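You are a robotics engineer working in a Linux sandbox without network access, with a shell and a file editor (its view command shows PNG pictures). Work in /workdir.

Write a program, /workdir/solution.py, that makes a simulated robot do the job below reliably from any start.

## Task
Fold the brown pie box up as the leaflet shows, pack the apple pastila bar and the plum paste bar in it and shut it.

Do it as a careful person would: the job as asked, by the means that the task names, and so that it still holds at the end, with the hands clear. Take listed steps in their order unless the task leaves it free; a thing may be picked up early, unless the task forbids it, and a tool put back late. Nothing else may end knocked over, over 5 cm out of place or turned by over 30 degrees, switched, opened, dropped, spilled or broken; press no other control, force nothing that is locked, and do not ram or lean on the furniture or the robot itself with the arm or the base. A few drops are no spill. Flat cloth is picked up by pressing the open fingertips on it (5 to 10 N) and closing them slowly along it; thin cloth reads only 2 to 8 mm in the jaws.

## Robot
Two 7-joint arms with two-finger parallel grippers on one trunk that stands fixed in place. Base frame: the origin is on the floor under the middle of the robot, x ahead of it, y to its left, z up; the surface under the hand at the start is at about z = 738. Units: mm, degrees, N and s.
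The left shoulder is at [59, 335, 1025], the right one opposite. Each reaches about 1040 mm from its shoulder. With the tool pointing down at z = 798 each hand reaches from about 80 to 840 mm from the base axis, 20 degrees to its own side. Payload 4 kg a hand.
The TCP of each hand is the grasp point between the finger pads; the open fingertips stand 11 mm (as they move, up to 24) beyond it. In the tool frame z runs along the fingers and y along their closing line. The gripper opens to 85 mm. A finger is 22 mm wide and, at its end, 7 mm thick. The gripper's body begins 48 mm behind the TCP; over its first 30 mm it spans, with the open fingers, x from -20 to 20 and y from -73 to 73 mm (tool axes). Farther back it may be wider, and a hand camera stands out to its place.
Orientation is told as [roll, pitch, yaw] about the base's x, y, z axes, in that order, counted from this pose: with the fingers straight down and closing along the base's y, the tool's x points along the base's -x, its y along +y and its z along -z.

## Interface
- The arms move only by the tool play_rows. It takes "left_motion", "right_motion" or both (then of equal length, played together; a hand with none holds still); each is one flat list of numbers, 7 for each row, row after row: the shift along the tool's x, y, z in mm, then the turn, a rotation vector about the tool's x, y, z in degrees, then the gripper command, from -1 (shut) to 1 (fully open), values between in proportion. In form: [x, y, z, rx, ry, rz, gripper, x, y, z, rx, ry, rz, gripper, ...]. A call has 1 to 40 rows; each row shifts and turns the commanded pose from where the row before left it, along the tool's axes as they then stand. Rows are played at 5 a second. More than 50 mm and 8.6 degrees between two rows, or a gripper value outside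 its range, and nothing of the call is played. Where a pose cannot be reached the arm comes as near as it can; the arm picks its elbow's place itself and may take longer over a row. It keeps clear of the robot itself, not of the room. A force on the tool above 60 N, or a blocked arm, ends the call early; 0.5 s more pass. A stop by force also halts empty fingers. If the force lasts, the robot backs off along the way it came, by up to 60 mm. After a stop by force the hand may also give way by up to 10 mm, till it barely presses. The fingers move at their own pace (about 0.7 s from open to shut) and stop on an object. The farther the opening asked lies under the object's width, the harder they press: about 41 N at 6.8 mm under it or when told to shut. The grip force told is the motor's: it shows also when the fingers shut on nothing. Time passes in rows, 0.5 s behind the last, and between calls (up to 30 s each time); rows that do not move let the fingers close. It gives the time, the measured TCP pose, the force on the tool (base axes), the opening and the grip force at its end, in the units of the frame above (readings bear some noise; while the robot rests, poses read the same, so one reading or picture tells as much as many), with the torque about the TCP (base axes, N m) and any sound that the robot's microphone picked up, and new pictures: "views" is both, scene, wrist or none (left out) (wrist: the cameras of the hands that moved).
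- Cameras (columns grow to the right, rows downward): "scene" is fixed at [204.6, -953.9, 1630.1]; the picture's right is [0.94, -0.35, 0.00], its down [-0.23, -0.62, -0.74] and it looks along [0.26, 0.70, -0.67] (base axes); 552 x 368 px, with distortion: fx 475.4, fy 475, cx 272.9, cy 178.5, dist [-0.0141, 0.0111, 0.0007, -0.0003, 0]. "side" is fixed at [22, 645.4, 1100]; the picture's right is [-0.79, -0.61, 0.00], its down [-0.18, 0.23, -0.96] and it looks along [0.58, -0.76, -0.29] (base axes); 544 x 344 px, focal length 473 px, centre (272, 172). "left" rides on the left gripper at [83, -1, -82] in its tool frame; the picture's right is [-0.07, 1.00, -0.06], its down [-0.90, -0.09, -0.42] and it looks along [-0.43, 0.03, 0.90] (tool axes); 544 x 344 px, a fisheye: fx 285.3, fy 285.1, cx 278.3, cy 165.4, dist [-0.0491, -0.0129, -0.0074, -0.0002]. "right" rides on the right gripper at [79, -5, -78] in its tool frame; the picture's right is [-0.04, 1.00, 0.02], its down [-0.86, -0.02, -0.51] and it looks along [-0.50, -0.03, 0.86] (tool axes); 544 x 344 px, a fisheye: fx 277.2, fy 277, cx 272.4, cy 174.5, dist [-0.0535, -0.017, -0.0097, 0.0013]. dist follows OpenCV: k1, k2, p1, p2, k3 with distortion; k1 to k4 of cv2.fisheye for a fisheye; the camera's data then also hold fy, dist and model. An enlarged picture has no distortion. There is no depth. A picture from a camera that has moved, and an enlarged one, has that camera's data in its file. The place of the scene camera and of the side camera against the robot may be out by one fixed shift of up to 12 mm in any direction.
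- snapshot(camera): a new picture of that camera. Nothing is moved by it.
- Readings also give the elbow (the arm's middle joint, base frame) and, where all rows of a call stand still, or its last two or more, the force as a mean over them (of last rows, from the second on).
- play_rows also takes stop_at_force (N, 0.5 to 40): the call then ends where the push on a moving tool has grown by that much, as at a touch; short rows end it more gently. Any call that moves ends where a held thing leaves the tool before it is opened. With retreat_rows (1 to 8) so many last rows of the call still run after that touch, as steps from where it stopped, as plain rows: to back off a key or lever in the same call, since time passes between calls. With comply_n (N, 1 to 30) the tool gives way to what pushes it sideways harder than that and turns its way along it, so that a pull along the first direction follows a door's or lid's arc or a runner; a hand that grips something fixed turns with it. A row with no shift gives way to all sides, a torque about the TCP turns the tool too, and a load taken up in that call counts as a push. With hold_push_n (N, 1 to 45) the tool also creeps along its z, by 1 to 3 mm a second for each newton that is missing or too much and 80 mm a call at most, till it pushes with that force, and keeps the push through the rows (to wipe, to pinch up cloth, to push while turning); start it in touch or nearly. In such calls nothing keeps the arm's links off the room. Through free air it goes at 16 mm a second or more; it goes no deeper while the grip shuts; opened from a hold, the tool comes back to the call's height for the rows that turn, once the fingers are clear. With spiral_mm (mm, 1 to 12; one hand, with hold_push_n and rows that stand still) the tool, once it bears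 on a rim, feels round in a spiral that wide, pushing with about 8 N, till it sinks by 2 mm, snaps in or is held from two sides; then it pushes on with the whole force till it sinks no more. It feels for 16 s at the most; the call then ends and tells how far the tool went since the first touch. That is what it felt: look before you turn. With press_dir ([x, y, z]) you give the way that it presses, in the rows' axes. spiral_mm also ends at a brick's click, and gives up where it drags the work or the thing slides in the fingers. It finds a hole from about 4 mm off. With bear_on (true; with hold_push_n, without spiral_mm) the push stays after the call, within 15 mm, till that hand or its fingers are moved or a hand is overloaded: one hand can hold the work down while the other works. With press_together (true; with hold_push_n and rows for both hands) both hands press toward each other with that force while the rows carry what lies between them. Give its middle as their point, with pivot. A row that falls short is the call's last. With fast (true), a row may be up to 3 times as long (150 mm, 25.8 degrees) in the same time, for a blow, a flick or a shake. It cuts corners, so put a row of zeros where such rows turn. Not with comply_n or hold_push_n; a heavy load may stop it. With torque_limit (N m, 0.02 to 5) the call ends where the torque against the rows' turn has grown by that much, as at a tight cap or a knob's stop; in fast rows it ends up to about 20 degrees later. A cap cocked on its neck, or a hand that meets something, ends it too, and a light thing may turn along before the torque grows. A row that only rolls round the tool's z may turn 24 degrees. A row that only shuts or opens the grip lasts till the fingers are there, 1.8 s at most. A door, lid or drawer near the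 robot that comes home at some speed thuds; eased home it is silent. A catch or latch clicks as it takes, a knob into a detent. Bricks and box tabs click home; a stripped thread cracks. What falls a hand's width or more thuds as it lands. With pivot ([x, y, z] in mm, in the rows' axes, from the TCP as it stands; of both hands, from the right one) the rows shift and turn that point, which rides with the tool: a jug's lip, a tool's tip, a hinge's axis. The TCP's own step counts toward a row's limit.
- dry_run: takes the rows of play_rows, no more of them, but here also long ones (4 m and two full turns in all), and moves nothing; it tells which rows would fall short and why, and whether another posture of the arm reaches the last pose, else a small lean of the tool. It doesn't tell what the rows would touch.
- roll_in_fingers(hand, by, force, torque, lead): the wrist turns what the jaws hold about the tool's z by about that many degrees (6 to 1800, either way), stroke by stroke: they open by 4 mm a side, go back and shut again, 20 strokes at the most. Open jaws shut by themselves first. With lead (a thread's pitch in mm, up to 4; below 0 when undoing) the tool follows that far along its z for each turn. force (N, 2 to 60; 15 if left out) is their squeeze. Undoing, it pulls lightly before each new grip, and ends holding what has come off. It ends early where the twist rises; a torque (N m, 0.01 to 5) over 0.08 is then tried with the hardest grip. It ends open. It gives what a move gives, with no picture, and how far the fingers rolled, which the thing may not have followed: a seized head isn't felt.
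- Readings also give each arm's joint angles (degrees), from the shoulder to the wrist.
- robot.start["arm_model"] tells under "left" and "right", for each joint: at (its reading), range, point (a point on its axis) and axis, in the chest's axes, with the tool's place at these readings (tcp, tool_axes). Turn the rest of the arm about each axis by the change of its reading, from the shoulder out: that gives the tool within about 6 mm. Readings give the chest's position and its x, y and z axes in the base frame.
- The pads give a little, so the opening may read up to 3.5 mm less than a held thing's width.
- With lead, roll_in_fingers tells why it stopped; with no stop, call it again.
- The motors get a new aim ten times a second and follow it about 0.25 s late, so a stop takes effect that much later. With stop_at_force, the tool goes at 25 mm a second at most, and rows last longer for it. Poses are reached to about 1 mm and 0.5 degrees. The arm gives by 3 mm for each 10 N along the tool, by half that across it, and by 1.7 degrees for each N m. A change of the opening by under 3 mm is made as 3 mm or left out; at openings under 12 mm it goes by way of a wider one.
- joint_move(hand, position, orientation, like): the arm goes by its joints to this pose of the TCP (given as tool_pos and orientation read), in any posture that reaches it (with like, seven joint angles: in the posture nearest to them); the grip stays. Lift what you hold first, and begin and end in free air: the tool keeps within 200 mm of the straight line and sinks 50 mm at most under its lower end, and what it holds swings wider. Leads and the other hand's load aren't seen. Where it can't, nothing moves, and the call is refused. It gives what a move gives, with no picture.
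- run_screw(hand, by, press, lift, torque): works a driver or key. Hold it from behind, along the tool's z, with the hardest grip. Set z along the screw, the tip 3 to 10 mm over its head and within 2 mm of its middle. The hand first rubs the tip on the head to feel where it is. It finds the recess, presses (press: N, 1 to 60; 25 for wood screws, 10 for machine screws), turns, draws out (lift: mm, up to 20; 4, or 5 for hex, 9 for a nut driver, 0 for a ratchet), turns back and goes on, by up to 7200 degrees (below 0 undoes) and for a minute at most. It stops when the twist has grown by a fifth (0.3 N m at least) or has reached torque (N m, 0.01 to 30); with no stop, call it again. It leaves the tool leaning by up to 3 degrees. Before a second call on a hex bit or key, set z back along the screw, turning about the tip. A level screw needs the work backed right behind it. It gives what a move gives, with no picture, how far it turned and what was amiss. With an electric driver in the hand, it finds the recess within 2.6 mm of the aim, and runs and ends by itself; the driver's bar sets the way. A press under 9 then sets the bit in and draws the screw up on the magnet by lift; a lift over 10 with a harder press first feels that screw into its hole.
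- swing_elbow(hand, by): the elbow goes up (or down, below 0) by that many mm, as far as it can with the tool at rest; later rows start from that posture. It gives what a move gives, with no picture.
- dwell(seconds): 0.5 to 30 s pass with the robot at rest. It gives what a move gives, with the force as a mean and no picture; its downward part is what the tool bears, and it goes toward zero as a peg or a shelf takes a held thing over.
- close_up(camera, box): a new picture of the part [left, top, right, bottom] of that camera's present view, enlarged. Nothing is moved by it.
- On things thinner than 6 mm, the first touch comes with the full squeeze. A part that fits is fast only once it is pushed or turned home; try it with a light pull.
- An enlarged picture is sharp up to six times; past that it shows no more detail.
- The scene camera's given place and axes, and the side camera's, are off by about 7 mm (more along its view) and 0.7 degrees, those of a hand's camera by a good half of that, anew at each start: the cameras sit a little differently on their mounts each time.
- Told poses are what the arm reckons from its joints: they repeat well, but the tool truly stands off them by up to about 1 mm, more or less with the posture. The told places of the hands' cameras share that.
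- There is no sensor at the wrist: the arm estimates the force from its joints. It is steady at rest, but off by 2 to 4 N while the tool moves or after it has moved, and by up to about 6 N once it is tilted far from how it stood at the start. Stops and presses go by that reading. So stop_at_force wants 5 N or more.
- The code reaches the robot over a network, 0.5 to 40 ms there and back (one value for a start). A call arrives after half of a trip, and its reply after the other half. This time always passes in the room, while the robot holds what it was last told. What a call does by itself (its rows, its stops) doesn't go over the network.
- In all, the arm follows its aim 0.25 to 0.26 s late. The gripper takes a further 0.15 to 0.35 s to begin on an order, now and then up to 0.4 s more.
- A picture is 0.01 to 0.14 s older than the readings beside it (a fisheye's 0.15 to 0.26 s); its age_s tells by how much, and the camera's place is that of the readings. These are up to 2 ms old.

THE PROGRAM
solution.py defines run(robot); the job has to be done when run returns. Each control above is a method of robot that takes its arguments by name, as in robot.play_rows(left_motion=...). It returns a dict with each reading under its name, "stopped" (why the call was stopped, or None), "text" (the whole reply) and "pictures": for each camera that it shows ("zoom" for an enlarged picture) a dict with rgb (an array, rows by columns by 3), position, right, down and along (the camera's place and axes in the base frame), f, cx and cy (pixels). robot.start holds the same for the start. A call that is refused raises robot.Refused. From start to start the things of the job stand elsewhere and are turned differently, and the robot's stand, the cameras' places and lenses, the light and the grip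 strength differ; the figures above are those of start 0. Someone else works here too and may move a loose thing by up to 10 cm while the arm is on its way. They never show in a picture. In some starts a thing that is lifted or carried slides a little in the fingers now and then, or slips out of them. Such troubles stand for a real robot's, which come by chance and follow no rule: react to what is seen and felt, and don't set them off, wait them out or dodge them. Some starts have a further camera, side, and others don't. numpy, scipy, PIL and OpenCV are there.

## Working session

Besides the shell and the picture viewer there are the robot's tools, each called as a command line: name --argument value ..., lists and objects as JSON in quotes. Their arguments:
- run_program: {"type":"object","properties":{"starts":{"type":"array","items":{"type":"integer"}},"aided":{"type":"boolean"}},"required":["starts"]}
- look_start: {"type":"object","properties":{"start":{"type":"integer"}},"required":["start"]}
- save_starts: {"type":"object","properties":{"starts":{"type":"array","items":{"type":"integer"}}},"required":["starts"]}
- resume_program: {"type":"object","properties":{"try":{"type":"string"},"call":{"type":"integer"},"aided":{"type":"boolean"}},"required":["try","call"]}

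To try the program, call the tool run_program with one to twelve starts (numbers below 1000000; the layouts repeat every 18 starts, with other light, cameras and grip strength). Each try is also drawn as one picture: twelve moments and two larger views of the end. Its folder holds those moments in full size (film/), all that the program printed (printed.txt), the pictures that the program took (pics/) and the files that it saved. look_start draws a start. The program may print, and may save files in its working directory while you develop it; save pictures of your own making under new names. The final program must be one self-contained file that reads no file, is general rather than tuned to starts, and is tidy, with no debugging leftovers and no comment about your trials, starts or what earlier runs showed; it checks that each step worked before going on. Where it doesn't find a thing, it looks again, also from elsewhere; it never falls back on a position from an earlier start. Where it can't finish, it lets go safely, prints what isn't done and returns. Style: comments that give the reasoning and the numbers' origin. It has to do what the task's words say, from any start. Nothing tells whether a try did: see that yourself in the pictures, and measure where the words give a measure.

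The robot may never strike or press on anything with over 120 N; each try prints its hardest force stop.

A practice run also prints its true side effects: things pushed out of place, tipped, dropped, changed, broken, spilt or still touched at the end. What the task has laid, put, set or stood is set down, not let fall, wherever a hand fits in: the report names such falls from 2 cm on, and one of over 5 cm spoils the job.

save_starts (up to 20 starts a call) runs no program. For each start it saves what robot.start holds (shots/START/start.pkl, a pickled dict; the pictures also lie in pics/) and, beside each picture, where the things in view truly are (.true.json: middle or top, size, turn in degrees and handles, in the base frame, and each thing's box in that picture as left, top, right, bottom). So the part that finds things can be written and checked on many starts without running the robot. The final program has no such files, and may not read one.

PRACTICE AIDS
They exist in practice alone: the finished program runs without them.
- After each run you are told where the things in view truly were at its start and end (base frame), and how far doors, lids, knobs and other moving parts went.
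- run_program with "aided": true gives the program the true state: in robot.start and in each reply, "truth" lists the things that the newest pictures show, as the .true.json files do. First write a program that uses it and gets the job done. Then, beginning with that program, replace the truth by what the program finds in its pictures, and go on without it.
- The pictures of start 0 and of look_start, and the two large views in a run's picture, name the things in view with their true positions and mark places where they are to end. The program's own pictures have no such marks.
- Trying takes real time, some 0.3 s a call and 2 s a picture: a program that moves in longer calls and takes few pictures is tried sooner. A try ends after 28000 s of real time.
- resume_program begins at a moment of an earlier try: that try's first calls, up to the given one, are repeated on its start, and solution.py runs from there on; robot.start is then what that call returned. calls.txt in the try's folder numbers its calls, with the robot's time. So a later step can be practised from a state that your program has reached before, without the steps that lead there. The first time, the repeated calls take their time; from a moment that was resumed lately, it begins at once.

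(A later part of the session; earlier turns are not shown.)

```bash
cd /workdir && cat src/a_base.py
```

```text
"""Folds the pie box as its leaflet shows, packs the two bars in it and shuts it.

Positions are given in the box's frame unless said otherwise: the origin lies on the table
under the middle of the box's floor, X runs across the blank away from the robot, Y along it
toward the front wall (the robot's left), and Z up. Units are mm, degrees, N and s.

The card springs back: a crease held at an angle a for a few seconds stays at about
0.64 (a - 11). Whatever has to stand square by itself is therefore folded to 150 or more.
"""
import re

import cv2
import numpy as np
from scipy import ndimage
from scipy.optimize import least_squares
from scipy.spatial.transform import Rotation

HANDS = ("left", "right")
SIGN = {"left": 1, "right": -1}
SHOULDER = {hand: np.array([59.0, 335.0 * SIGN[hand], 1025.0]) for hand in HANDS}
WRIST = 309  # from the TCP back to the wrist's centre, by the arm model
DOWN = np.diag([-1.0, 1.0, -1.0])  # the tool's axes at orientation [0, 0, 0]


class Unfinished(Exception):
    """A step could not be done; the text says why."""


# ---------------------------------------------------------------------------- geometry

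def vec(*values):
    return np.array(values, float)


def sin(degrees):
    return np.sin(np.radians(degrees))


def cos(degrees):
    return np.cos(np.radians(degrees))


def turn(axis, degrees):
    return Rotation.from_rotvec(np.radians(degrees) * np.asarray(axis, float)).as_matrix()


def about_x(degrees):
    return turn((1, 0, 0), degrees)


def about_z(degrees):
    return turn((0, 0, 1), degrees)


def steps(first, last, count):
    """Even steps that leave out the first value and end on the last."""
    return np.linspace(first, last, count + 1)[1:]


def tool(yaw, lean_x=0, lean_y=0):
    """Axes of a tool that points down, its body leaning toward +X and +Y by these angles.

    At yaw 90 and 270 the jaws close along X, with the camera on the -Y and the +Y side;
    at yaw 180 they close along Y, with the camera on the +X side.
    """
    return turn((-lean_y, lean_x, 0), 1) @ about_z(yaw) @ DOWN


def tip_reach(opening):
    """How far the fingertips stand beyond the TCP: they swing on links 57.5 mm long."""
    return np.sqrt(57.5 ** 2 - (opening / 2 - 5.5) ** 2) - 33


def tip(point, axes, opening, offset=(0, 0)):
    """The waypoint (TCP, axes, opening) that brings a spot of the fingertips to a point.

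    The spot lies at `offset` along the tool's x and y from the middle between the tips.
    """
    return vec(*point) - axes @ vec(*offset, tip_reach(opening)), axes, opening


class Frame:
    """A place on the table: an origin in the base frame and a turn about the vertical."""

    def __init__(self, x=0.0, y=0.0, z=0.0, yaw=0.0):
        self.origin, self.yaw, self.axes = vec(x, y, z), float(yaw), about_z(yaw)

    def to_base(self, points):
        return np.asarray(points, float) @ self.axes.T + self.origin

    def from_base(self, points):
        return (np.asarray(points, float) - self.origin) @ self.axes

    def moved(self, x=0.0, y=0.0, yaw=0.0, z=0.0):
        """This frame shifted along its own axes and then turned."""
        return Frame(*self.to_base((x, y, z)), self.yaw + yaw)

    def near(self, other, distance, angle):
        return (np.linalg.norm(self.origin - other.origin) < distance
                and abs(self.yaw - other.yaw) < angle)


# ---------------------------------------------------------------------------- the arms

class Arms:
    """Plays waypoints given in `frame`, and keeps track of the poses last commanded."""

    def __init__(self, robot):
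        self.robot, self.reply, self.frame = robot, robot.start, Frame()
        self.aim = {hand: self._read(hand) for hand in HANDS}
        self.opening = {hand: min(85.0, self.width(hand)) for hand in HANDS}
        self.bearing = set()  # the hands that hold the card down
        self.heard = ""

    def _read(self, hand):
        angles = self.reply[hand + "_orientation"]
        return (vec(*self.reply[hand + "_tool_pos"]),
                Rotation.from_euler("xyz", angles, degrees=True).as_matrix() @ DOWN)

    def _local(self, hand, pose):
        return self.frame.from_base(pose[0]), self.frame.axes.T @ pose[1], self.opening[hand]

    def commanded(self, hand):
        return self._local(hand, self.aim[hand])

    def measured(self, hand):
        return self._local(hand, self._read(hand))

    def shifted(self, hand, shift=(0, 0, 0), opening=None):
        position, axes, now = self.commanded(hand)
        return position + vec(*shift), axes, now if opening is None else opening

    def tip_at(self, hand, offset=(0, 0)):
        position, axes, _ = self.measured(hand)
        return position + axes @ vec(*offset, tip_reach(self.width(hand)))

    def width(self, hand):
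        return self.reply[hand + "_gripper_width"]

    def has_card(self, hand):
        return 1.2 < self.width(hand) < 6  # it is 3 mm thick, and the pads give a little

    def grip(self, hand):
        return self.reply[hand + "_grip_force"]

    def force(self, hand):
        return self.frame.axes.T @ vec(*self.reply[hand + "_force"])

    def play(self, paths, **options):
        """Plays one row for each waypoint; says whether the rows ran to their end."""
        count = max(map(len, paths.values()))
        paths = {hand: path + path[-1:] * (count - len(path)) for hand, path in paths.items()}
        done = 0
        while done < count:
            motions = {}
            for hand, path in paths.items():
                rows = []
                for position, axes, opening in path[done:done + 40]:
                    before, was = self.aim[hand]
                    self.aim[hand] = self.frame.to_base(position), self.frame.axes @ axes
                    self.opening[hand] = opening
                    rotation = Rotation.from_matrix(was.T @ self.aim[hand][1])
                    rows += [*(was.T @ (self.aim[hand][0] - before)),
                             *rotation.as_rotvec(degrees=True), opening / 42.5 - 1]
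                motions[hand + "_motion"] = [float(value) for value in rows]
            self.reply = self.robot.play_rows(**motions, **options)
            text = self.reply["text"]
            self.heard += " ".join(re.findall(r"heard: (.*)", text))
            fell_short = re.search(r".*(out of reach|short by|would meet).*", text)
            if self.reply["stopped"] or fell_short:
                # The robot then commands the poses at which the hands stand.
                self.aim = {hand: self._read(hand) for hand in HANDS}
            if fell_short:
                raise Unfinished("an arm can't take a pose: " + fell_short[0])
            if not self.reply["stopped"]:
                done += 40
            elif "held thing left" in text:
                # Card that slides between the pads sets this off too. The steps judge their
                # grips by the jaws' readings, so the rows go on.
                done += max(1, int(re.search(r"stopped in row (\d+)", text)[1]) - 1)
            else:
                return False
        return True

    def route(self, hand, waypoints, step, twist=8):
        """Rows along straight lines through the waypoints, `step` mm and `twist` degrees apart."""
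        path, (start, was, _) = [], self.commanded(hand)
        for position, axes, opening in waypoints:
            rotation = Rotation.from_matrix(was.T @ axes).as_rotvec(degrees=True)
            count = np.ceil(max(1, np.linalg.norm(position - start) / step,
                                np.linalg.norm(rotation) / twist))
            path += [(start + (position - start) * k, was @ turn(rotation, k), opening)
                     for k in steps(0, 1, int(count))]
            start, was = position, axes
        return path

    def follow(self, paths, **options):
        if not self.play(paths, **options):
            raise Unfinished("a hand was stopped: " + str(self.reply["stopped"]))

    def stroke(self, hand, *waypoints, step=6, rest=0, **options):
        """A move in touch with something, with `rest` still rows at its end."""
        path = self.route(hand, waypoints, step)
        self.follow({hand: path + path[-1:] * rest}, **options)

    def move(self, hand, *waypoints, step=35, **options):
        """A move that ends in free air.

        Where the hand comes to rest is then taken for the commanded pose, which cancels the
        arm's sag and whatever a press has crept.
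        """
        self.stroke(hand, *waypoints, step=step, rest=2, **options)
        self.aim[hand] = self._read(hand)

    def jaws(self, hand, opening):
        """Sets the jaws and gives the width at which they stop."""
        self.follow({hand: [self.shifted(hand, opening=opening)] * 4})
        return self.width(hand)

    def unwind(self, hand, waypoint):
        """Goes by the joints to a posture with the elbow up and the wrist's roll in mid range."""
        position, axes = self.frame.to_base(waypoint[0]), self.frame.axes @ waypoint[1]
        angles = Rotation.from_matrix(axes @ DOWN).as_euler("xyz", degrees=True)
        out = position - SHOULDER[hand]
        bearing = np.degrees(np.arctan2(out[1], out[0]))
        roll = (angles[2] - bearing) % 360 - 180
        like = vec(-SIGN[hand] * bearing, 45, 0, 70, 0, 60, -SIGN[hand] * roll)
        self.reply = self.robot.joint_move(hand=hand, position=position.tolist(),
                                           orientation=angles.tolist(), like=like.tolist())
        self.aim[hand] = self._read(hand)

    def within_reach(self, hand, waypoint):
        """The waypoint, drawn level toward the shoulder till the arm is short of full stretch."""
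        position, axes, opening = waypoint
        out = position - WRIST * axes[:, 2] - self.frame.from_base(SHOULDER[hand])
        spare = np.sqrt(690 ** 2 - out[2] ** 2) / np.hypot(*out[:2])  # the links add up to 735
        return position - vec(*out[:2], 0) * max(0, 1 - spare), axes, opening

    def lower(self, hand, waypoint, force=7):
        """A slow move that ends at a touch; says whether it met nothing."""
        return self.play({hand: self.route(hand, [waypoint], 2)}, stop_at_force=force)

    def feel(self, hand, depth):
        """Lowers the hand till it touches, and gives the height of its fingertips there."""
        if self.lower(hand, self.shifted(hand, (0, 0, -depth))):
            raise Unfinished("the table isn't where the pictures show it")
        # A stop gives way a little, so the tips are laid on again before the height is read.
        self.stroke(hand, self.shifted(hand, (0, 0, -3)), step=1.5, rest=2)
        return self.tip_at(hand)[2]

    def press(self, hand, force, rows, **options):
        """Pushes straight down, giving way sideways so that the bending arm drags nothing."""
        waypoint = self.commanded(hand)
        self.follow({hand: [waypoint] * rows}, hold_push_n=force, comply_n=2,
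                    press_dir=(-waypoint[1][2]).tolist(), **options)

    def hold(self, hand, spot, axes):
        """Pins the card to the table. With 40 N the table's friction bears 12 N sideways."""
        self.move(hand, tip((*spot, 75), axes, 0))
        self.stroke(hand, tip((*spot, 14), axes, 0), tip((*spot, 9), axes, 0), step=25)
        # The arm counts as blocked where its shoulder bears about 30 N m.
        lever = np.linalg.norm((self.aim[hand][0] - SHOULDER[hand])[:2]) / 1000
        self.press(hand, min(40, 25.5 / lever), 16, bear_on=True)
        self.bearing.add(hand)

    def release(self, hand, lift=75):
        """Eases a push off before lifting, so that the card isn't flicked away."""
        self.bearing.discard(hand)
        self.press(hand, 1, 14)
        self.move(hand, self.shifted(hand, (0, 0, 6)), self.shifted(hand, (0, 0, lift)))
```

```bash
cd /workdir && sed -n 1,420p src/c_job.py
```

```text
# ---------------------------------------------------------------------------- the job

EYE = vec(80, 0, -80)  # a hand's camera in its tool frame
PARKED = {"left": (430, 380, 1030), "right": (430, -480, 1030)}  # base frame
# The left hand works far from its shoulder; leaning toward the robot gives it reach.
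UPRIGHT = tool(180, -12)
TILT = 28  # tipping the tray forward by this much makes room for a hand under the lid
TIPPING, LOWERING = np.linspace(0, TILT, 12), np.linspace(TILT, 0, 12)


def backward(angle):
    """The direction of a panel of the back wall's chain that is raised by this angle."""
    return vec(0, -cos(angle), sin(angle))


def forward(angle):
    """The direction of a panel of the front wall's chain that is raised by this angle."""
    return vec(0, cos(angle), sin(angle))


class Job(Arms):
    def __init__(self, robot):
        super().__init__(robot)
        self.mounts = {hand: np.zeros(6) for hand in HANDS}
        self.blank = self.table = self.board = None
        self.carrying = False

    # ------------------------------------------------------------------------ looking

    def view_from(self, hand, *waypoints, **options):
        self.move(hand, *waypoints, views="wrist", **options)
        return View(self.reply["pictures"][hand], hand, self.mounts[hand])

    def look(self, hand, eye, axes):
        """A picture taken with the hand's camera at `eye`; the tool's axes are the base's."""
        axes = self.frame.axes.T @ axes
        waypoint = vec(*eye) - axes @ EYE, axes, self.opening[hand] if self.carrying else 85
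        return self.view_from(hand, self.within_reach(hand, waypoint))

    def look_down(self, hand, eye):
        """The camera squints toward the fingers, so the hand leans back to look at the box."""
        return self.look(hand, eye, self.frame.axes @ tool(180, -18))

    def park(self, hand):
        self.move(hand, (self.frame.from_base(PARKED[hand]), self.frame.axes.T @ tool(180), 85))

    def match(self, view, lines, loose=True):
        """Moves the frame to where a picture shows the box's lines; says whether it shows them.

        A loose box is also sought farther off, since someone may have moved it.
        """
        def refit(frame):
            return [fit([view], lambda: lines, frame, spans=spans)
                    for spans in ((4, 2.5), (12, 6, 3, 2.5))]

        fits = [(share, frame) for frame, _, share in refit(self.frame)
                if share > 0.5 and frame.near(self.frame, 20, 7)]
        if loose and not any(share > 0.75 for share, _ in fits):
            table = self.frame.origin[2]
            plan = Plan(self.frame.origin, (320, 520), table + lines[0][5], 3)
            yaws = self.frame.yaw + np.arange(-44, 45, 2)
            # Other things have straight edges too, so a far match has to be a better one.
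            fits += [(share, frame) for _, (x, y, yaw) in search(view, plan, [lines], yaws, 4)
                     for frame, _, share in refit(Frame(x, y, table, yaw))
                     if share > 0.65 and frame.near(self.frame, 220, 50)]
        if fits:
            self.frame = max(fits, key=lambda result: result[0])[1]
        return bool(fits)

    def locate(self, hand, lines, eye):
        """Finds the box again, looking from up to three places; gives the picture that shows it."""
        for shift in (0, 0, 0), (-40, 30 * SIGN[hand], 80), (40, 0, 140):
            view = self.look_down(hand, vec(*eye) + shift)
            if self.match(view, lines):
                return view
        raise Unfinished("the box can't be found again")

    def locate_lid(self):
        self.locate("right", self.blank.lines("lid"), (10, -self.blank.front - 70, 300))

    def survey(self):
        """Finds the blank, its sizes, the table's height and the room around it."""
        self.unwind("left", (vec(*PARKED["left"]), tool(180), 85))
        self.unwind("right", (vec(440, -300, 1100), tool(180), 85))
        for eye in (550, -220, 1280), (540, -30, 1280), (500, -400, 1280), (640, -200, 1230):
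            views = [self.look("right", eye, tool(180, -24))]
            frame, sizes, share = find_blank(views[0], 738)
            if share > 0.5:
                break
        else:
            raise Unfinished("the flat box can't be found")
        # Pictures with the cameras turned different ways tell how they sit on their mounts.
        self.frame = frame
        views += [self.look("right", (0, -50, 330), tool(270, 0, -15)),
                  self.look("right", (0, 0, 330), tool(100, 0, 15)),
                  self.look("right", (0, -60, 390), frame.axes @ tool(180, -17))]
        self.park("right")
        views += [self.look("left", (0, 120, 330), tool(260)),
                  self.look("left", (0, 60, 300), frame.axes @ tool(180, -20)),
                  self.look("left", (0, 70, 230), tool(110, -8, 22))]
        self.park("left")
        self.move("right", tip((0, 0, 200), tool(180), 0), tip((0, 0, 35), tool(180), 0))
        frame = frame.moved(z=self.feel("right", 60) - 3)
        self.move("right", self.shifted("right", (0, 0, 80)))
        frame, sizes, _ = fit(views[3:4], blank_lines, frame, sizes, (14, 8, 4))
        frame, sizes, share = fit(views, blank_lines, frame, sizes, (14, 10, 6, 4, 2.5, 2.5), True)
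        if share < 0.6:
            raise Unfinished("the pictures of the flat box don't agree")
        self.frame, self.blank = frame, Blank(*sizes)
        self.table = Table(views, frame, self.blank)
        self.board = frame.origin + (30, 370, 0)  # where the search for the bars begins

    # ------------------------------------------------------------------------ the tray

    def place_blank(self):
        """Slides the blank to where both hands can work round it, and pins it there."""
        blank, outer = self.blank, self.blank.side + self.blank.height + 15
        spots = rim_spots(blank.footprint(0), 12, -25)
        # The fingers that lift the walls come down on the table beside them.
        fingers = [(outer, -22, 28, 0), (-outer, -22, 28, 8), (0, blank.front_end + 15, 28, 8)]
        wrists = [("right", blank.side + 55, blank.front + 35, 410), ("right", outer, -22, 433),
                  ("right", -outer, -22, 333), ("left", -70, blank.front, 400),
                  ("left", 20, blank.front_end + 145, 365)]
        goal = self.table.best_place(self.frame, spots + fingers, wrists, (540, -210, -12))
        for slack in 1, 1, 1, 2, 3, 4:
            self.locate("right", blank.lines("front", "sides", "lid"), (10, -60, 340))
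            if self.frame.near(goal, 10 * slack, 3.5 * slack):
                self.park("right")
                if self.pin_with_left((0, blank.front - 33)):
                    return
                self.park("left")
                continue
            self.slide_blank(self.table.way(self.frame, goal, spots))
        raise Unfinished("the flat box can't be slid into reach")

    def slide_blank(self, way):
        """Rubber holds card better than the table does, so two fingers take the blank along."""
        def finger(hand, z):
            """Each hand leans toward its shoulder, and so stands on a corner of its fingertips."""
            y = SIGN[hand] * self.blank.front + (20 if hand == "left" else -130)
            lean = way[len(way) // 2].from_base(SHOULDER[hand])[:2] - (0, y)
            axes = tool(180, *lean * (22 if hand == "left" else 12) / np.linalg.norm(lean))
            return tip((0, y, z + abs(axes[2, :2]) @ (8, 5)), axes, 0)

        for hand in "right", "left":
            self.move(hand, finger(hand, 90), finger(hand, 8))
        # These depths bend each arm as far as about 10 N do.
        pressed = {"left": finger("left", -4), "right": finger("right", -1)}
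        self.follow({hand: self.route(hand, [pressed[hand]], 3)
                     + [self.carried(pressed[hand], frame) for frame in way] for hand in HANDS})
        self.frame = way[-1]
        self.follow({hand: self.route(hand, [finger(hand, 90)], 10) for hand in HANDS})
        self.park("left")

    def carried(self, waypoint, frame):
        """Where a hand that holds the box must go to bring the box to `frame`."""
        position, axes, opening = waypoint
        return (self.frame.from_base(frame.to_base(position)),
                about_z(frame.yaw - self.frame.yaw) @ axes, opening)

    def pin_with_left(self, spot):
        """Pins the card, leaning out of the right hand's way; lets go if it isn't on the spot."""
        self.hold("left", spot, tool(180, 0, 30))
        self.locate_lid()
        if np.linalg.norm(self.tip_at("left")[:2] - spot) < 14 and self.force("left")[2] > 25:
            return True
        self.release("left")
        return False

    def lift_edge(self, hand, crease, outward, length, axes, angle):
        """Starts a flat panel's crease; says whether the panel came along.

        The shut fingers stand on the table and push on the panel's cut edge, toward the crease.
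        Friction then carries the edge up with them as they swing about the crease.
        """
        crease, outward = vec(*crease), vec(*outward)
        back = (0, -7 * np.sign(outward @ axes[:, 1]))

        def at(out, z):
            return tip(crease + outward * out + (0, 0, z), axes, 0, back)

        def reached():
            point = self.tip_at(hand, back) - crease
            return point @ outward, point[2]

        self.move(hand, at(length + 9, 100), at(length + 9, 9))
        self.stroke(hand, at(length + 9, -2), step=3, rest=1)
        table = reached()[1]
        self.stroke(hand, at(length - 8, table - 2), step=3, rest=1)
        radius = reached()[0]
        swing = [at(length - 8 + radius * (cos(a) - 1), table + radius * sin(a))
                 for a in (0, 0, *range(0, angle + 1, 3))]
        self.follow({hand: swing}, hold_push_n=11, press_dir=(-outward @ axes).tolist())
        out, z = reached()
        self.move(hand, at(length + 14, table + 22), step=6)
        return np.hypot(out, z - table) > length - 8

    def fold_side(self, side):
        """Folds a side wall (-1 the near one) right over, so that it springs back to upright."""
        height, axes = self.blank.height, tool(90)
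        crease = vec(side * self.blank.side, self.blank.front - 105, 0)

        def at(out, z):
            return tip(crease + (side * out, 0, z), axes, 0, (0, 7 * side))

        def behind(*angles):
            return [at((height - 12) * cos(a) + 1.5 * sin(a),
                       (height - 12) * sin(a) + 1.5 * (1 - cos(a))) for a in angles]

        for _ in range(3):
            if self.lift_edge("right", crease, (side, 0, 0), height, axes, 36):
                break
            self.move("right", self.shifted("right", (0, 0, 80)))
            self.locate_lid()
        else:
            raise Unfinished("a side wall can't be lifted")
        # The edge now stands clear of the table, and the step on a finger's back takes it higher.
        self.stroke("right", at(height + 6, 2), at(height - 6, 2),
                    *[at(height * cos(a) - 5, height * sin(a) - 7) for a in range(10, 61, 5)])
        self.stroke("right", at(height + 9, 20), at(height + 9, 3), at(height - 2, 3),
                    at(0.69 * height, 0.34 * height), at(0.38 * height, 0.59 * height),
                    at(6, height - 16), *behind(*range(100, 151, 10)))
        # From 140 degrees on the ears bear on the table and bend back, which takes force.
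        self.follow({"right": behind(154, 158, 162, 165, *[168] * 9)}, hold_push_n=30)
        folded = self.tip_at("right")[2] > 8
        self.move("right", *behind(160, 140, 120, 100, 80), at(25, 100), step=10)
        if not folded:
            raise Unfinished("a side wall slipped from the finger")
        self.locate_lid()

    def fold_ear(self, side, end):
        """Pinches an ear of an upright side wall (end 1 is the front) and turns it inward."""
        height, way = self.blank.height, side * end
        up = vec(side * sin(4), 0, cos(4))
        foot = vec(side * self.blank.side, end * self.blank.ear_crease, 1.5)

        def at(angle, z, opening):
            swing = turn(up, way * angle)
            return tip(foot + up * z + swing @ (0, 40 * end, 0),
                       swing @ tool(180 - 90 * way, 4 * side), opening)

        low, high = height - 28, height + 30
        # Folding the side wall has left the ear bent outward by 20 to 40 degrees.
        for first in -26, -50, 5:
            self.move("right", at(first, high, 60))
            self.stroke("right", at(first, low, 60), step=15)
            self.follow({"right": [at(first, low, opening) for opening in (40, 24, 12, 0, 0, 0)]})
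            if self.has_card("right"):
                break
            self.stroke("right", at(first, low, 30), at(first, high, 30), step=15)
        else:
            raise Unfinished("an ear can't be pinched")
        angles = [*steps(first, 150, 25), *[150] * 26, *steps(150, 90, 8)]
        self.follow({"right": [at(angle, low, 0) for angle in angles]})
        held = self.has_card("right")
        self.jaws("right", 28)
        self.move("right", at(90, high, 28), step=15)
        if not held:
            raise Unfinished("an ear slipped from the fingers")

    def fold_sides(self):
        for side in -1, 1:
            self.fold_side(side)

    def fold_ears(self):
        for side in 1, -1:
            self.fold_ear(side, -1)
        # The front ears swing through the place where the left hand holds the floor.
        self.release("left")
        for _ in range(3):
            self.locate_lid()
            if self.pin_with_left((20, self.blank.front_end - 20)):
                break
        else:
            raise Unfinished("the box can't be held down")
        for side in -1, 1:
            self.fold_ear(side, 1)

    def raise_front(self):
        """Creases the top of the front wall, and then its foot, while the right hand holds."""
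        front, height = self.blank.front, self.blank.height
        self.hold("right", (0, 52 - front), tool(90, 0, -27))
        self.release("left")
        crease, lines = vec(0, front + height + 3.5, 0), self.blank.lines("front")
        for _ in range(3):
            self.match(self.look_down("left", (20, front + height + 20, 230)), lines, loose=False)
            if self.lift_edge("left", crease, (0, 1, 0), height + 0.5, UPRIGHT, 45):
                break
        else:
            raise Unfinished("the inner wall can't be lifted")

        def pad(out, z, axes=tool(180, -12, 10), opening=70):
            return tip(crease + (0, out, z), axes, opening, (0, -opening / 2))

        def pinch(angle, opening):
            top = height * forward(angle) + 7 * forward(45 + angle / 2)  # the top is 7 mm wide
            return tip(top + (0, front, 0.62 * height), UPRIGHT, opening)

        # The outer finger's pad scoops the inner wall up till it stands between the jaws.
        self.move("left", pad(height + 10, 30))
        self.stroke("left", pad(height + 10, 1.5), step=10)
        self.stroke("left", *[pad((height - 3) * cos(a), 1.5 + (height - 1) * (sin(a) - sin(8)))
                              for a in range(8, 60, 5)],
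                    pad(14, 0.72 * height), pad(4, 0.72 * height), step=5)
        closing = [pad(4, 0.72 * height, UPRIGHT, opening) for opening in range(66, 0, -9)]
        self.stroke("left", *closing, pinch(0, 0), step=20, rest=3)
        if not self.has_card("left"):
            raise Unfinished("the inner wall can't be pinched")
        self.stroke("left", *[pinch(angle, 0) for angle in range(5, 61, 5)], rest=20)
        self.stroke("left", *[pinch(angle, 0) for angle in range(55, 34, -5)])
        self.jaws("left", 50)
        self.move("left", self.shifted("left", (0, 10, 55)), step=15)

    def roll_inner_wall(self):
        """Rolls the inner wall over the front ears; ends with all three layers pinched."""
        height = self.blank.height
        # The hand works toward the near end of the wall, to leave the far end to the other one.
        foot = vec(42 - self.blank.side, self.blank.front, 0)

        def inner_finger(point, lean, opening):
            return tip(foot + point, tool(180, -20, lean), opening, (0, opening / 2))

        def rolled(wall, roll, lean):
            """The inner finger bears on the inner wall; late on, the outer one backs the front."""
            point = ((0, 0, 3.5) + height * forward(wall) + 7 * forward(wall + roll / 2)
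                     + (height - 16) * forward(wall + roll) + 1.5 * forward(wall + roll - 90))
            span = (point @ forward(wall + 90) + 2.5) / cos(lean + wall - 90)
            return inner_finger(point, lean, span if roll > 110 else 70)

        self.move("left", inner_finger((0, 1.9 * height, 2.2 * height), 10, 70),
                  inner_finger((0, 1.9 * height, 1.2 * height), 10, 70), step=15)
        self.stroke("left", *[rolled(*state) for state in (
            (45, 35, 10), (70, 50, 15), (78, 80, 25), (80, 105, 25), (82, 120, 22), (85, 135, 14),
            (88, 150, 6), (90, 158, 0))], step=4)
        # The tabs now scrape over the floor. They jam if pushed down, so the hand lifts a little.
        for opening, rise in (13, 1), (8, 1), (0, 1), (0, 3), (0, 6), (0, 9):
            z = self.tip_at("left")[2] + rise
            self.stroke("left", tip(foot + (0, -3.5, z), tool(180, -20), opening), rest=3)
            if self.width("left") < 11:
                break
        if not 8 < self.width("left") < 11:  # three layers of card
            raise Unfinished("the inner wall doesn't lie against the ears")

    def lock_tabs(self):
        """The left hand keeps the tabs over their slots while the right one presses them home."""
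        blank = self.blank
        self.stroke("left", self.measured("left"))
        self.release("right", 90)
        spot, axes = (blank.side - 22, blank.front - 5), tool(90, 8, -30)
        self.move("right", tip((spot[0], spot[1] - 50, blank.height + 45), axes, 0),
                  tip((*spot, blank.height + 12), axes, 0, (7, 0)))
        # A hard pinch would hold the inner wall up by friction.
        self.jaws("left", self.width("left") - 0.8)
        for force in 32, 45, 45:
            self.press("right", force, 12)
            if self.heard.count("click") >= 2:
                break
            self.jaws("left", self.jaws("left", 0) - 0.8)
        else:
            raise Unfinished("the inner wall's tabs haven't clicked home")
        # The slots hold the tabs now, so the jaws can let the wall sink its last millimetre.
        self.jaws("left", 14)
        self.press("right", 28, 8)
        self.jaws("left", 0)
        self.release("right", 25)
        self.move("right", self.shifted("right", (0, -120, 30)))

    # ------------------------------------------------------------------------ the lid

    def lid_point(self, wall, lid, along):
        """A point in the lid's middle plane, with the back wall and the lid folded so far."""
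        return (vec(0, -self.blank.front, 1.5) + self.blank.height * backward(wall)
                + along * backward(wall + lid))

    def tipped(self, waypoint, angle):
        """A waypoint that goes with the tray as that tips about its front edge."""
        edge, swing = vec(0, self.blank.front + 1.5, 0), about_x(-angle)
        return edge + swing @ (waypoint[0] - edge), swing @ waypoint[1], waypoint[2]

    def tip_tray(self, grip, tilts, waypoints=None):
        """The left hand tips the tray, while the right one may keep to waypoints on it."""
        paths = {"left": [self.tipped(grip, tilt) for tilt in tilts]}
        if waypoints:
            paths["right"] = [self.tipped(*pair) for pair in zip(waypoints, tilts)]
        self.follow(paths)

    def wing_grip(self, side, wall, angle, opening, away=0):
        """The jaws astride a wing, coming along its crease from the lid's free end."""
        swing = turn(backward(wall), side * angle)
        crease = self.lid_point(wall, 0, self.blank.lid - 42 + away)
        return tip(crease + (side * self.blank.wing_crease, 0, 0) + swing @ (side * 27, 0, 0),
                   swing @ about_x(90 - wall) @ tool(180), opening)

    def flap_grip(self, wall, angle, opening, away=0):
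        point = (self.lid_point(wall, 0, self.blank.lid)
                 + (self.blank.flap - 24 + away) * backward(wall + angle))
        return tip(point, about_x(90 - wall - angle) @ tool(180), opening)

    def lid_push(self, wall, lid, part, into=0, tilt=0):
        """The shut fingers on the lid's outer face, `part` of its length from its crease."""
        angle = wall + lid
        point = self.lid_point(wall, lid, part * self.blank.lid)
        point += (into - 1.5) * backward(angle + 90)
        point[1] += np.clip(lid / 25, 0, 2)  # keeps the back wall pressed against the ears
        return tip(point, about_x(max(104 - angle, 35 + tilt)) @ tool(270), 0,
                   (11 if angle + tilt < 145 else -11, 0))

    def place_tray(self):
        """Slides the tray, held by its front wall, to where the lid has room."""
        blank, grip = self.blank, self.commanded("left")
        tray, wings = (blank.side + 3, blank.back_end, blank.front + 3), blank.footprint(0)[2]
        spots = rim_spots([tray, wings], 30, 0)
        wrists = [("right", 0, blank.back_end - 230, 400), ("left", -70, blank.front - 110, 400)]
        goal = self.table.best_place(self.frame, spots + [(0, blank.front + 50, 45, 0)], wrists,
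                                     (540, -130, -14))
        way = self.table.way(self.frame, goal, spots)
        self.stroke("left", *[self.carried(grip, frame) for frame in way], step=12, rest=2)
        self.frame = goal
```

```bash
cd /workdir && sed -n 420,810p src/c_job.py
```

```text
        self.frame = goal
        self.locate_lid()

    def crease_lid(self):
        """Creases the back wall, the wings and the flap while the left hand holds the tray."""
        blank, grip = self.blank, self.commanded("left")
        sag = 34  # where the creased back wall stays under the lid's weight

        def tipped_wing(*state):
            return self.tipped(self.wing_grip(*state), TILT)

        def pinch(place, away, what):
            self.move("right", place(85, away), step=25)
            self.stroke("right", place(85, 0), step=25)
            self.follow({"right": [place(opening, 0) for opening in (60, 30, 0, 0, 0)]})
            if not self.has_card("right"):
                raise Unfinished(what + " can't be pinched")

        def unpinch(opening, what):
            if not self.has_card("right"):
                raise Unfinished(what + " slipped from the fingers")
            self.jaws("right", opening)

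        self.move("right", tip((-110, blank.back_end - 35, 260), tool(180, 0, -62), 85))
        self.tip_tray(grip, TIPPING)
        pinch(lambda *jaws: tipped_wing(-1, -3, 0, *jaws), 110, "the lid")
        self.tip_tray(grip, LOWERING, [self.wing_grip(-1, wall, 0, 0) for wall in TIPPING])
        self.follow({"right": [self.wing_grip(-1, wall, 0, 0) for wall in steps(TILT, 88, 12)]})
        self.tip_tray(grip, TIPPING,
                      [self.wing_grip(-1, wall, 0, 0) for wall in np.linspace(88, sag, 12)])
        for side in -1, 1:
            if side == 1:
                pinch(lambda *jaws: tipped_wing(1, sag, 0, *jaws), 110, "a wing")
            self.follow({"right": [tipped_wing(side, sag, angle, 0) for angle in
                                   (*steps(0, 102, 14), *[102] * 18, *steps(102, 56, 7))]})
            unpinch(40, "a wing")
            self.move("right", tipped_wing(side, sag, 56, 40, 110), step=25)
        # The flap is left half creased: springing against the front wall, it holds the lid shut.
        pinch(lambda *jaws: self.tipped(self.flap_grip(sag, 0, *jaws), TILT), 45, "the flap")
        states = steps((TILT, sag, 0), (0, 1, 100), 20)
        self.tip_tray(grip, states[:, 0], [self.flap_grip(*state, 0) for state in states[:, 1:]])
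        self.follow({"right": [self.flap_grip(1, angle, 0)
                               for angle in (*[100] * 12, *steps(100, 55, 7))]})
        unpinch(24, "the flap")
        self.move("right", self.flap_grip(1, 55, 24, 70), step=20)

    def square_wing(self, side):
        """Lays a wing flat on the lid, from where it springs back to square."""
        crease = self.lid_point(0, 0, 78) + (side * self.blank.wing_crease, 0, 0)
        radius, give = self.blank.wing - 12, 17  # the lid swings aside by `give` under the push

        def pad(out, z):
            return tip(crease + (side * out, 0, z), tool(90), 36, (0, -18 * side))

        def arc(*angles):
            return [pad(radius * cos(a) - give, radius * sin(a)) for a in angles]

        self.move("right", pad(radius + 10, 85))
        self.stroke("right", pad(radius + 10, radius - 5), step=15)
        self.stroke("right", pad(radius - 8, radius - 5), pad(4, radius),
                    *arc(90, 110, 130, 150, 170), pad(-radius - give, -1), step=5, rest=6)
        self.stroke("right", *arc(150, 120), pad(0, radius), pad(16, radius), step=8)
        self.move("right", pad(16, 85))

    def wing_stands(self, view, side):
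        """Whether a wing's edge is over its crease. Half folded, it shows 25 mm farther out."""
        blank, offsets = self.blank, np.arange(-15, 36)
        points = [[self.lid_point(0, 0, along) + (side * (blank.wing_crease + out), 0, blank.wing)
                   for along in np.arange(55, blank.lid - 25)] for out in offsets]
        return offsets[find_cut_edge(view, self.frame.to_base(points))] < 13

    def square_wings(self):
        sides = [1, -1]
        for x in 12, -15, 30:
            for side in sides:
                self.square_wing(side)
            view = self.look_down("right", self.lid_point(0, 0, 70) + (x, 0, 280))
            sides = [side for side in sides if not self.wing_stands(view, side)]
            if not sides:
                return
        raise Unfinished("a wing doesn't stand up")

    def raise_back(self):
        """Creases the back wall for good and leaves the lid leaning open."""
        blank, grip = self.blank, self.commanded("left")
        position, axes, _ = under = self.tipped(self.lid_push(-2, 0, 0.46, -14, TILT), TILT)
        self.move("right", tip((-40, blank.back_end - 10, 130), tool(180, -10, -35), 0),
                  (position - (0.54 * blank.lid + blank.flap + 8) * axes[:, 2], axes, 0))
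        self.tip_tray(grip, TIPPING)
        self.stroke("right", under, self.tipped(self.lid_push(0, 0, 0.46, 0, TILT), TILT), step=20)
        self.tip_tray(grip, LOWERING, [
            self.lid_push(1.2 * (TILT - tilt), 0.3 * (TILT - tilt), 0.46, 0, tilt)
            for tilt in LOWERING])
        upright = 90, 22, 0.48
        states = [*steps((1.2 * TILT, 0.3 * TILT, 0.46), upright, 16), *[upright] * 24,
                  *steps(upright, (24, 4, 0.48), 16)]
        self.follow({"right": [self.lid_push(*state) for state in states]})
        # The wall springs back to about 40 degrees, which shows the print on the lid's outside.
        lid = [self.lid_point(40, 7, blank.lid / 2 + along) for along in range(-60, 60)]
        face = self.frame.to_base(np.array(lid)[:, None] + [(x, 0, 0) for x in range(-60, 60)])
        if find_apple(self.view_from("right", self.behind_lid()), face) is None:
            raise Unfinished("the back wall doesn't stay up")
        self.jaws("left", 30)
        self.move("left", self.shifted("left", (0, 0, 90)), step=20)

    def behind_lid(self):
        position, axes, opening = self.lid_push(24, 4, 0.48)
        return position + 150 * backward(30), axes, opening

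    def locate_tray(self):
        return self.locate("left", self.blank.rim(), (0, 20, 270))

    # ------------------------------------------------------------------------ the bars

    def sight(self, name, view):
        """The Bar of that name, if the picture shows it.

        Of its two ways round, that one is taken whose X points away from the left shoulder.
        """
        clues = view, BARS[name], self.frame.origin[2]
        bar = find_label(*clues) or find_wrapper(*clues)
        if bar is None:
            return None
        out = bar.origin - SHOULDER["left"]
        middle = (np.degrees(np.arctan2(out[1], out[0])) * 3 + self.frame.yaw) / 4
        return Bar(bar.origin, (bar.yaw - middle + 90) % 180 + middle - 90, bar.up, bar.width)

    def seek(self, name, bar=None):
        """Looks round for a bar, unless it has been sighted, and then at it from close by."""
        board = self.frame.from_base(self.board)
        eyes = [board + (*shift, 380)
                for shift in ((0, 0), (150, 0), (-130, 0), (0, 200), (0, -150))]
        for eye in eyes + [vec(20, 60, 330)] + eyes[:1]:
            bar = bar or self.sight(name, self.look("left", eye, tool(180, -24)))
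            if bar:
                eye = self.frame.from_base(bar.to_base((0, 0, 110) + UPRIGHT @ EYE))
                bar = self.sight(name, self.look("left", eye, bar.axes @ UPRIGHT))
            if bar:
                return bar
        raise Unfinished(f"the {name} can't be found")

    def leans(self, bar):
        """How far the left hand must lean along a bar, and at need across it, to get at it."""
        x, y, _ = self.frame.from_base(bar.origin) - (0, self.blank.front - 3, 0)
        if abs(x) < self.blank.side + 20 and abs(y) < 62:  # the knuckles would meet the front wall
            return -12, 18 * np.sign(y * cos(bar.yaw - self.frame.yaw))
        shoulder = bar.from_base(SHOULDER["left"])
        for along, across in (12, 0), (22, 0), (22, 3), (22, 6), (25, 10), (28, 15):
            leans = -along, across * np.sign(shoulder[1])
            if np.linalg.norm((0, 0, 70) - WRIST * tool(180, *leans)[:, 2] - shoulder) < 718:
                break
        return leans

    def astride(self, place, leans, rise, opening):
        """The jaws across a bar whose top is at `place`, their tips `rise` over it."""
        axes = about_z(place.yaw - self.frame.yaw) @ tool(180, *leans)
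        point = self.frame.from_base(place.origin) + (0, 0, rise)
        return tip(point, axes, BAR_WIDTH)[0], axes, opening

    def grip_gently(self, width):
        """Closes on a bar with about 2 N, twice what holds it; gives that opening, or None.

        Jaws that are stopped over a millimetre short of their aim squeeze with 20 N, which
        dents the paste. They make no change under 3 mm, so each step starts from wider.
        """
        for opening in np.arange(width + 1, width - 4, -0.25):
            self.follow({"left": [self.shifted("left", opening=width + 6.2)] * 4
                         + [self.shifted("left", opening=opening)] * 6})
            if self.grip("left") >= 1.8:
                return opening
        return None

    def holds_bar(self):
        """The grip's reading scatters by 0.3 N, so a low one is taken several times."""
        forces = [self.grip("left")]
        while np.mean(forces) < 1.4 and len(forces) < 5:
            self.stroke("left", self.commanded("left"))
            forces.append(self.grip("left"))
        return np.mean(forces) > 0.7

    def level_bar(self, bar):
        """Draws a fallen bar that leans on something downhill, till it lies flat."""
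        def at(way, rise):
            place = bar.moved(y=way * np.sign(bar.up @ bar.axes[:, 1]))
            return self.astride(place, self.leans(bar), rise, bar.width + 20)

        self.move("left", at(-4, 60), at(-4, 15))
        if self.lower("left", at(-4, -11)):
            self.lower("left", at(38, -11))
        self.move("left", self.shifted("left", (0, 0, 60)), step=15)

    def pick_bar(self, name, bar, leans):
        """Grips a bar if it still lies there; gives the opening that holds it, or None."""
        def at(rise, play):
            return self.astride(place, leans, rise, bar.width + play)

        place = bar
        place = self.sight(name, self.view_from("left", at(70, 12), at(25, 12)))
        if not (place and place.near(bar, 8, 4)):
            return None
        # Only the thin fingertips fit beside the other bar with room to spare. They centre
        # the bar before the fingers go deeper.
        if not self.lower("left", at(-4.5, 12)):
            return None
        if leans[1]:
            # Jaws that lean across the bar meet only its edges. They swing upright while
            # they draw it to where they can stand so.
            self.lower("left", at(-11, 8))
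            place = place.moved(y=np.clip(WRIST * sin(leans[1]), -40, 40))
            leans = leans[0], 0
            self.stroke("left", at(-11, 8), step=4)
        self.jaws("left", bar.width + 3)
        self.lower("left", at(-14, 3))
        return self.grip_gently(bar.width)

    def lay_bar(self, bar, lean, opening, y):
        """Carries the gripped bar low over the front wall; says whether it was set down."""
        def at(y, z):
            """The bar across the tray's middle line, with its underside at the height z."""
            return self.astride(self.frame.moved(y=y, z=z + bar.height), (lean, 0), -14, opening)

        def raised(z):
            return vec(*start[:2], at(0, z)[0][2]), axes, opening

        start, axes, _ = self.commanded("left")
        before_wall, low, high = self.blank.front + 50, 40, self.blank.height + 14
        if start[1] > before_wall + 20:
            way = [raised(low), at(before_wall, low), at(before_wall - 15, high)]
        else:
            way = [raised(high)]
        view = self.view_from("left", *way, at(y, high), step=20)
        if not self.holds_bar():
            return False
        if fit([view], self.blank.rim, self.frame, spans=(4, 2.5))[2] < 0.45:
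            self.locate_tray()  # it has been moved
            self.move("left", at(y, high), step=20)
        # The bar may have slid down in the jaws, and then meets the floor early.
        self.stroke("left", at(y, 19), step=12)
        self.lower("left", at(y, 3.5), 5)
        return self.holds_bar()

    def lies_well(self, bar, y):
        """Whether a bar lies level across the tray, from Y = y on, and out of the wings' way."""
        spot = self.frame.from_base(bar.origin)
        return (abs(spot[0]) < max(4, self.blank.wing_crease - 7 - BAR_LENGTH / 2)
                and y - 7 < spot[1] < self.blank.front and abs(spot[2] - 3 - bar.height) < 9
                and abs(sin(bar.yaw - self.frame.yaw)) < sin(7) and bar.up[2] > cos(12))

    def pack(self, name, y):
        """Lays a bar across the tray at Y = y. One that slips out is sought and taken anew."""
        self.locate_tray()
        bar = None
        for _ in range(8):
            bar = self.seek(name, bar)
            if abs(bar.up @ bar.axes[:, 1]) > sin(12):
                self.level_bar(bar)
                continue
            leans = self.leans(bar)
            opening = self.pick_bar(name, bar, leans)
            self.carrying = opening is not None
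            slipped = self.carrying and not self.lay_bar(bar, leans[0], opening, y)
            self.carrying = False
            self.jaws("left", max(bar.width + 4, self.opening["left"]))
            self.move("left", self.within_reach("left", self.shifted("left", (0, 0, 70))), step=15)
            bar = self.sight(name, self.locate_tray())
            if bar and not slipped and self.lies_well(bar, y):
                return
        raise Unfinished(f"the {name} can't be laid in the box")

    def pack_apple_bar(self):
        """The knuckles don't fit next to the front wall, so this bar is pushed there."""
        front = self.blank.front
        self.pack("apple pastila bar", front - 72)

        def behind_bar(y, z):
            return tip((0, y - BAR_WIDTH / 2, z), tool(270, -8), 40, (11, 0))

        self.move("left", behind_bar(front - 81, 90))
        self.stroke("left", behind_bar(front - 81, 12), step=15)
        self.stroke("left", behind_bar(front - 38, 12), behind_bar(front - 46, 12), step=4)
        self.move("left", behind_bar(front - 46, 100), step=20)

    def pack_plum_bar(self):
        front = self.blank.front
        self.pack("plum paste bar", min(front - 100, -20))

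    # ------------------------------------------------------------------------ shutting

    def shut(self):
        """The right hand pushes the lid over while the left one tucks the flap in."""
        blank, front = self.blank, self.blank.front
        self.locate_tray()
        fence, horn = tool(90, 0, 55), tool(90, -12, 8)
        # The back wall is stiffer than the light tray's hold on the table: fence the tray in.
        self.move("left", tip((0, front + 40, 100), fence, 60),
                  tip((0, front + 14, 0.6 * blank.height), fence, 60, (11, 0)))
        self.stroke("left", tip((0, front + 3, 0.6 * blank.height), fence, 60, (11, 0)))
        # At these angles of the lid, the flap's edge is 20 mm over the rim and 16 mm under it.
        ajar, entered = np.degrees(np.arccos((blank.flap + vec(20, -16)) / blank.lid))

        def push(wall, lid, into=0):
            return self.lid_push(wall, lid, np.interp(lid, (10, 60, 90), (0.46, 0.52, 0.6)), into)

        def flap_edge(lid, angle):
            return (self.lid_point(90, lid, blank.lid) + (0, 2, 0)
                    + blank.flap * backward(90 + lid + angle) + 1.5 * backward(lid + angle))

        def tuck(point):
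            return tip(point, horn, 24, (11, 0))

        self.move("right", self.behind_lid(), self.lid_push(24, 4, 0.48))
        # The back wall has to stand before the lid bends far, or the wings meet the back ears.
        self.stroke("right", *[push(*state) for state in (
            (45, 10), (65, 15), (90, 25), (90, 45), (90, ajar))], step=5)
        self.move("left", tip((0, front + 60, 50), fence, 24),
                  tuck(flap_edge(ajar, 40) + (0, 20, -18)), step=20)
        self.stroke("left", *[tuck(flap_edge(ajar, angle) + (0, -2.5, -18))
                              for angle in steps(30, 102, 7)], step=4)
        z, lids = flap_edge(ajar, 102)[2] - 18, steps(ajar, entered, 10)
        edges = [min(flap_edge(lid, 102)[1], front - 11) for lid in lids]
        self.follow({"left": [tuck((0, y, z)) for y in edges],
                     "right": [push(90, lid) for lid in lids]})
        self.move("left", tuck((0, front + 5, z + 5)), tuck((0, front + 60, z + 30)), step=8)
        self.stroke("right", push(90, 82), step=3)
        # Held down for some seconds, the lid's crease loses most of its spring.
        for depth in 1.5, 3, 4.5:
            self.stroke("right", push(90, 90), push(90, 90, depth), step=3, rest=30)
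            self.move("right", push(90, 90, -5), push(90, 90, -150), step=10)
            self.park("right")
            self.robot.dwell(seconds=3)
            gap = self.lid_gap()
            self.park("left")
            if gap < 4:
                return
            self.move("right", push(90, 90, -150), push(90, 90, -min(gap, 80) - 15))
        raise Unfinished("the lid doesn't stay down")

    def lid_gap(self):
        """How far the lid's middle stands over the rim, by the parallax of its red apple."""
        views = [self.look("left", (-20, y, 270), self.frame.axes @ tool(180, -22))
                 for y in (0, 130)]
        top = self.frame.origin[2] + self.blank.height + 3
        lid = Plan(self.frame.origin, (60, 60), top, 1)
        apples = [find_apple(view, lid.points) for view in views]
        if any(apple is None for apple in apples):
            return np.inf
        eyes = [view.pose()[0] for view in views]
        rays = np.subtract(apples, eyes)
        parts = np.linalg.lstsq(np.c_[rays[0], -rays[1]], eyes[1] - eyes[0], rcond=None)[0]
        return (eyes[0] + parts[0] * rays[0])[2] - top

    def let_go(self):
        """Frees both hands from whatever they hold, and lifts them clear."""
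        for hand in reversed(HANDS):
            try:
                if hand in self.bearing:
                    self.release(hand)
                if hand == "left" and self.carrying:
                    self.lower(hand, self.shifted(hand, (0, 0, 8 - self.tip_at(hand)[2])), 5)
                self.jaws(hand, min(85, self.width(hand) + 10))
                self.move(hand, self.shifted(hand, -60 * self.commanded(hand)[1][:, 2]), step=15)
            except (Unfinished, self.robot.Refused) as trouble:
                print(f"The {hand} hand can't be lifted clear: {trouble}")


STEPS = [(Job.survey, "find the flat box"),
         (Job.place_blank, "hold it down"),
         (Job.fold_sides, "fold the side walls"),
         (Job.fold_ears, "fold the ears"),
         (Job.raise_front, "raise the front wall"),
         (Job.roll_inner_wall, "roll the inner wall over"),
         (Job.lock_tabs, "lock its tabs"),
         (Job.place_tray, "make room for the lid"),
         (Job.crease_lid, "crease the lid"),
         (Job.square_wings, "fold the wings"),
         (Job.raise_back, "raise the back wall"),
         (Job.pack_apple_bar, "pack the apple pastila bar"),
         (Job.pack_plum_bar, "pack the plum paste bar"),
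         (Job.shut, "shut the box")]


def run(robot):
    job = Job(robot)
    for index, (step, _) in enumerate(STEPS):
        try:
            step(job)
        except (Unfinished, robot.Refused) as trouble:
            job.let_go()
            print(f"Stopped: {trouble}. Not done:", ", ".join(name for _, name in STEPS[index:]))
            return
    print("The box is folded, packed and shut.")
```

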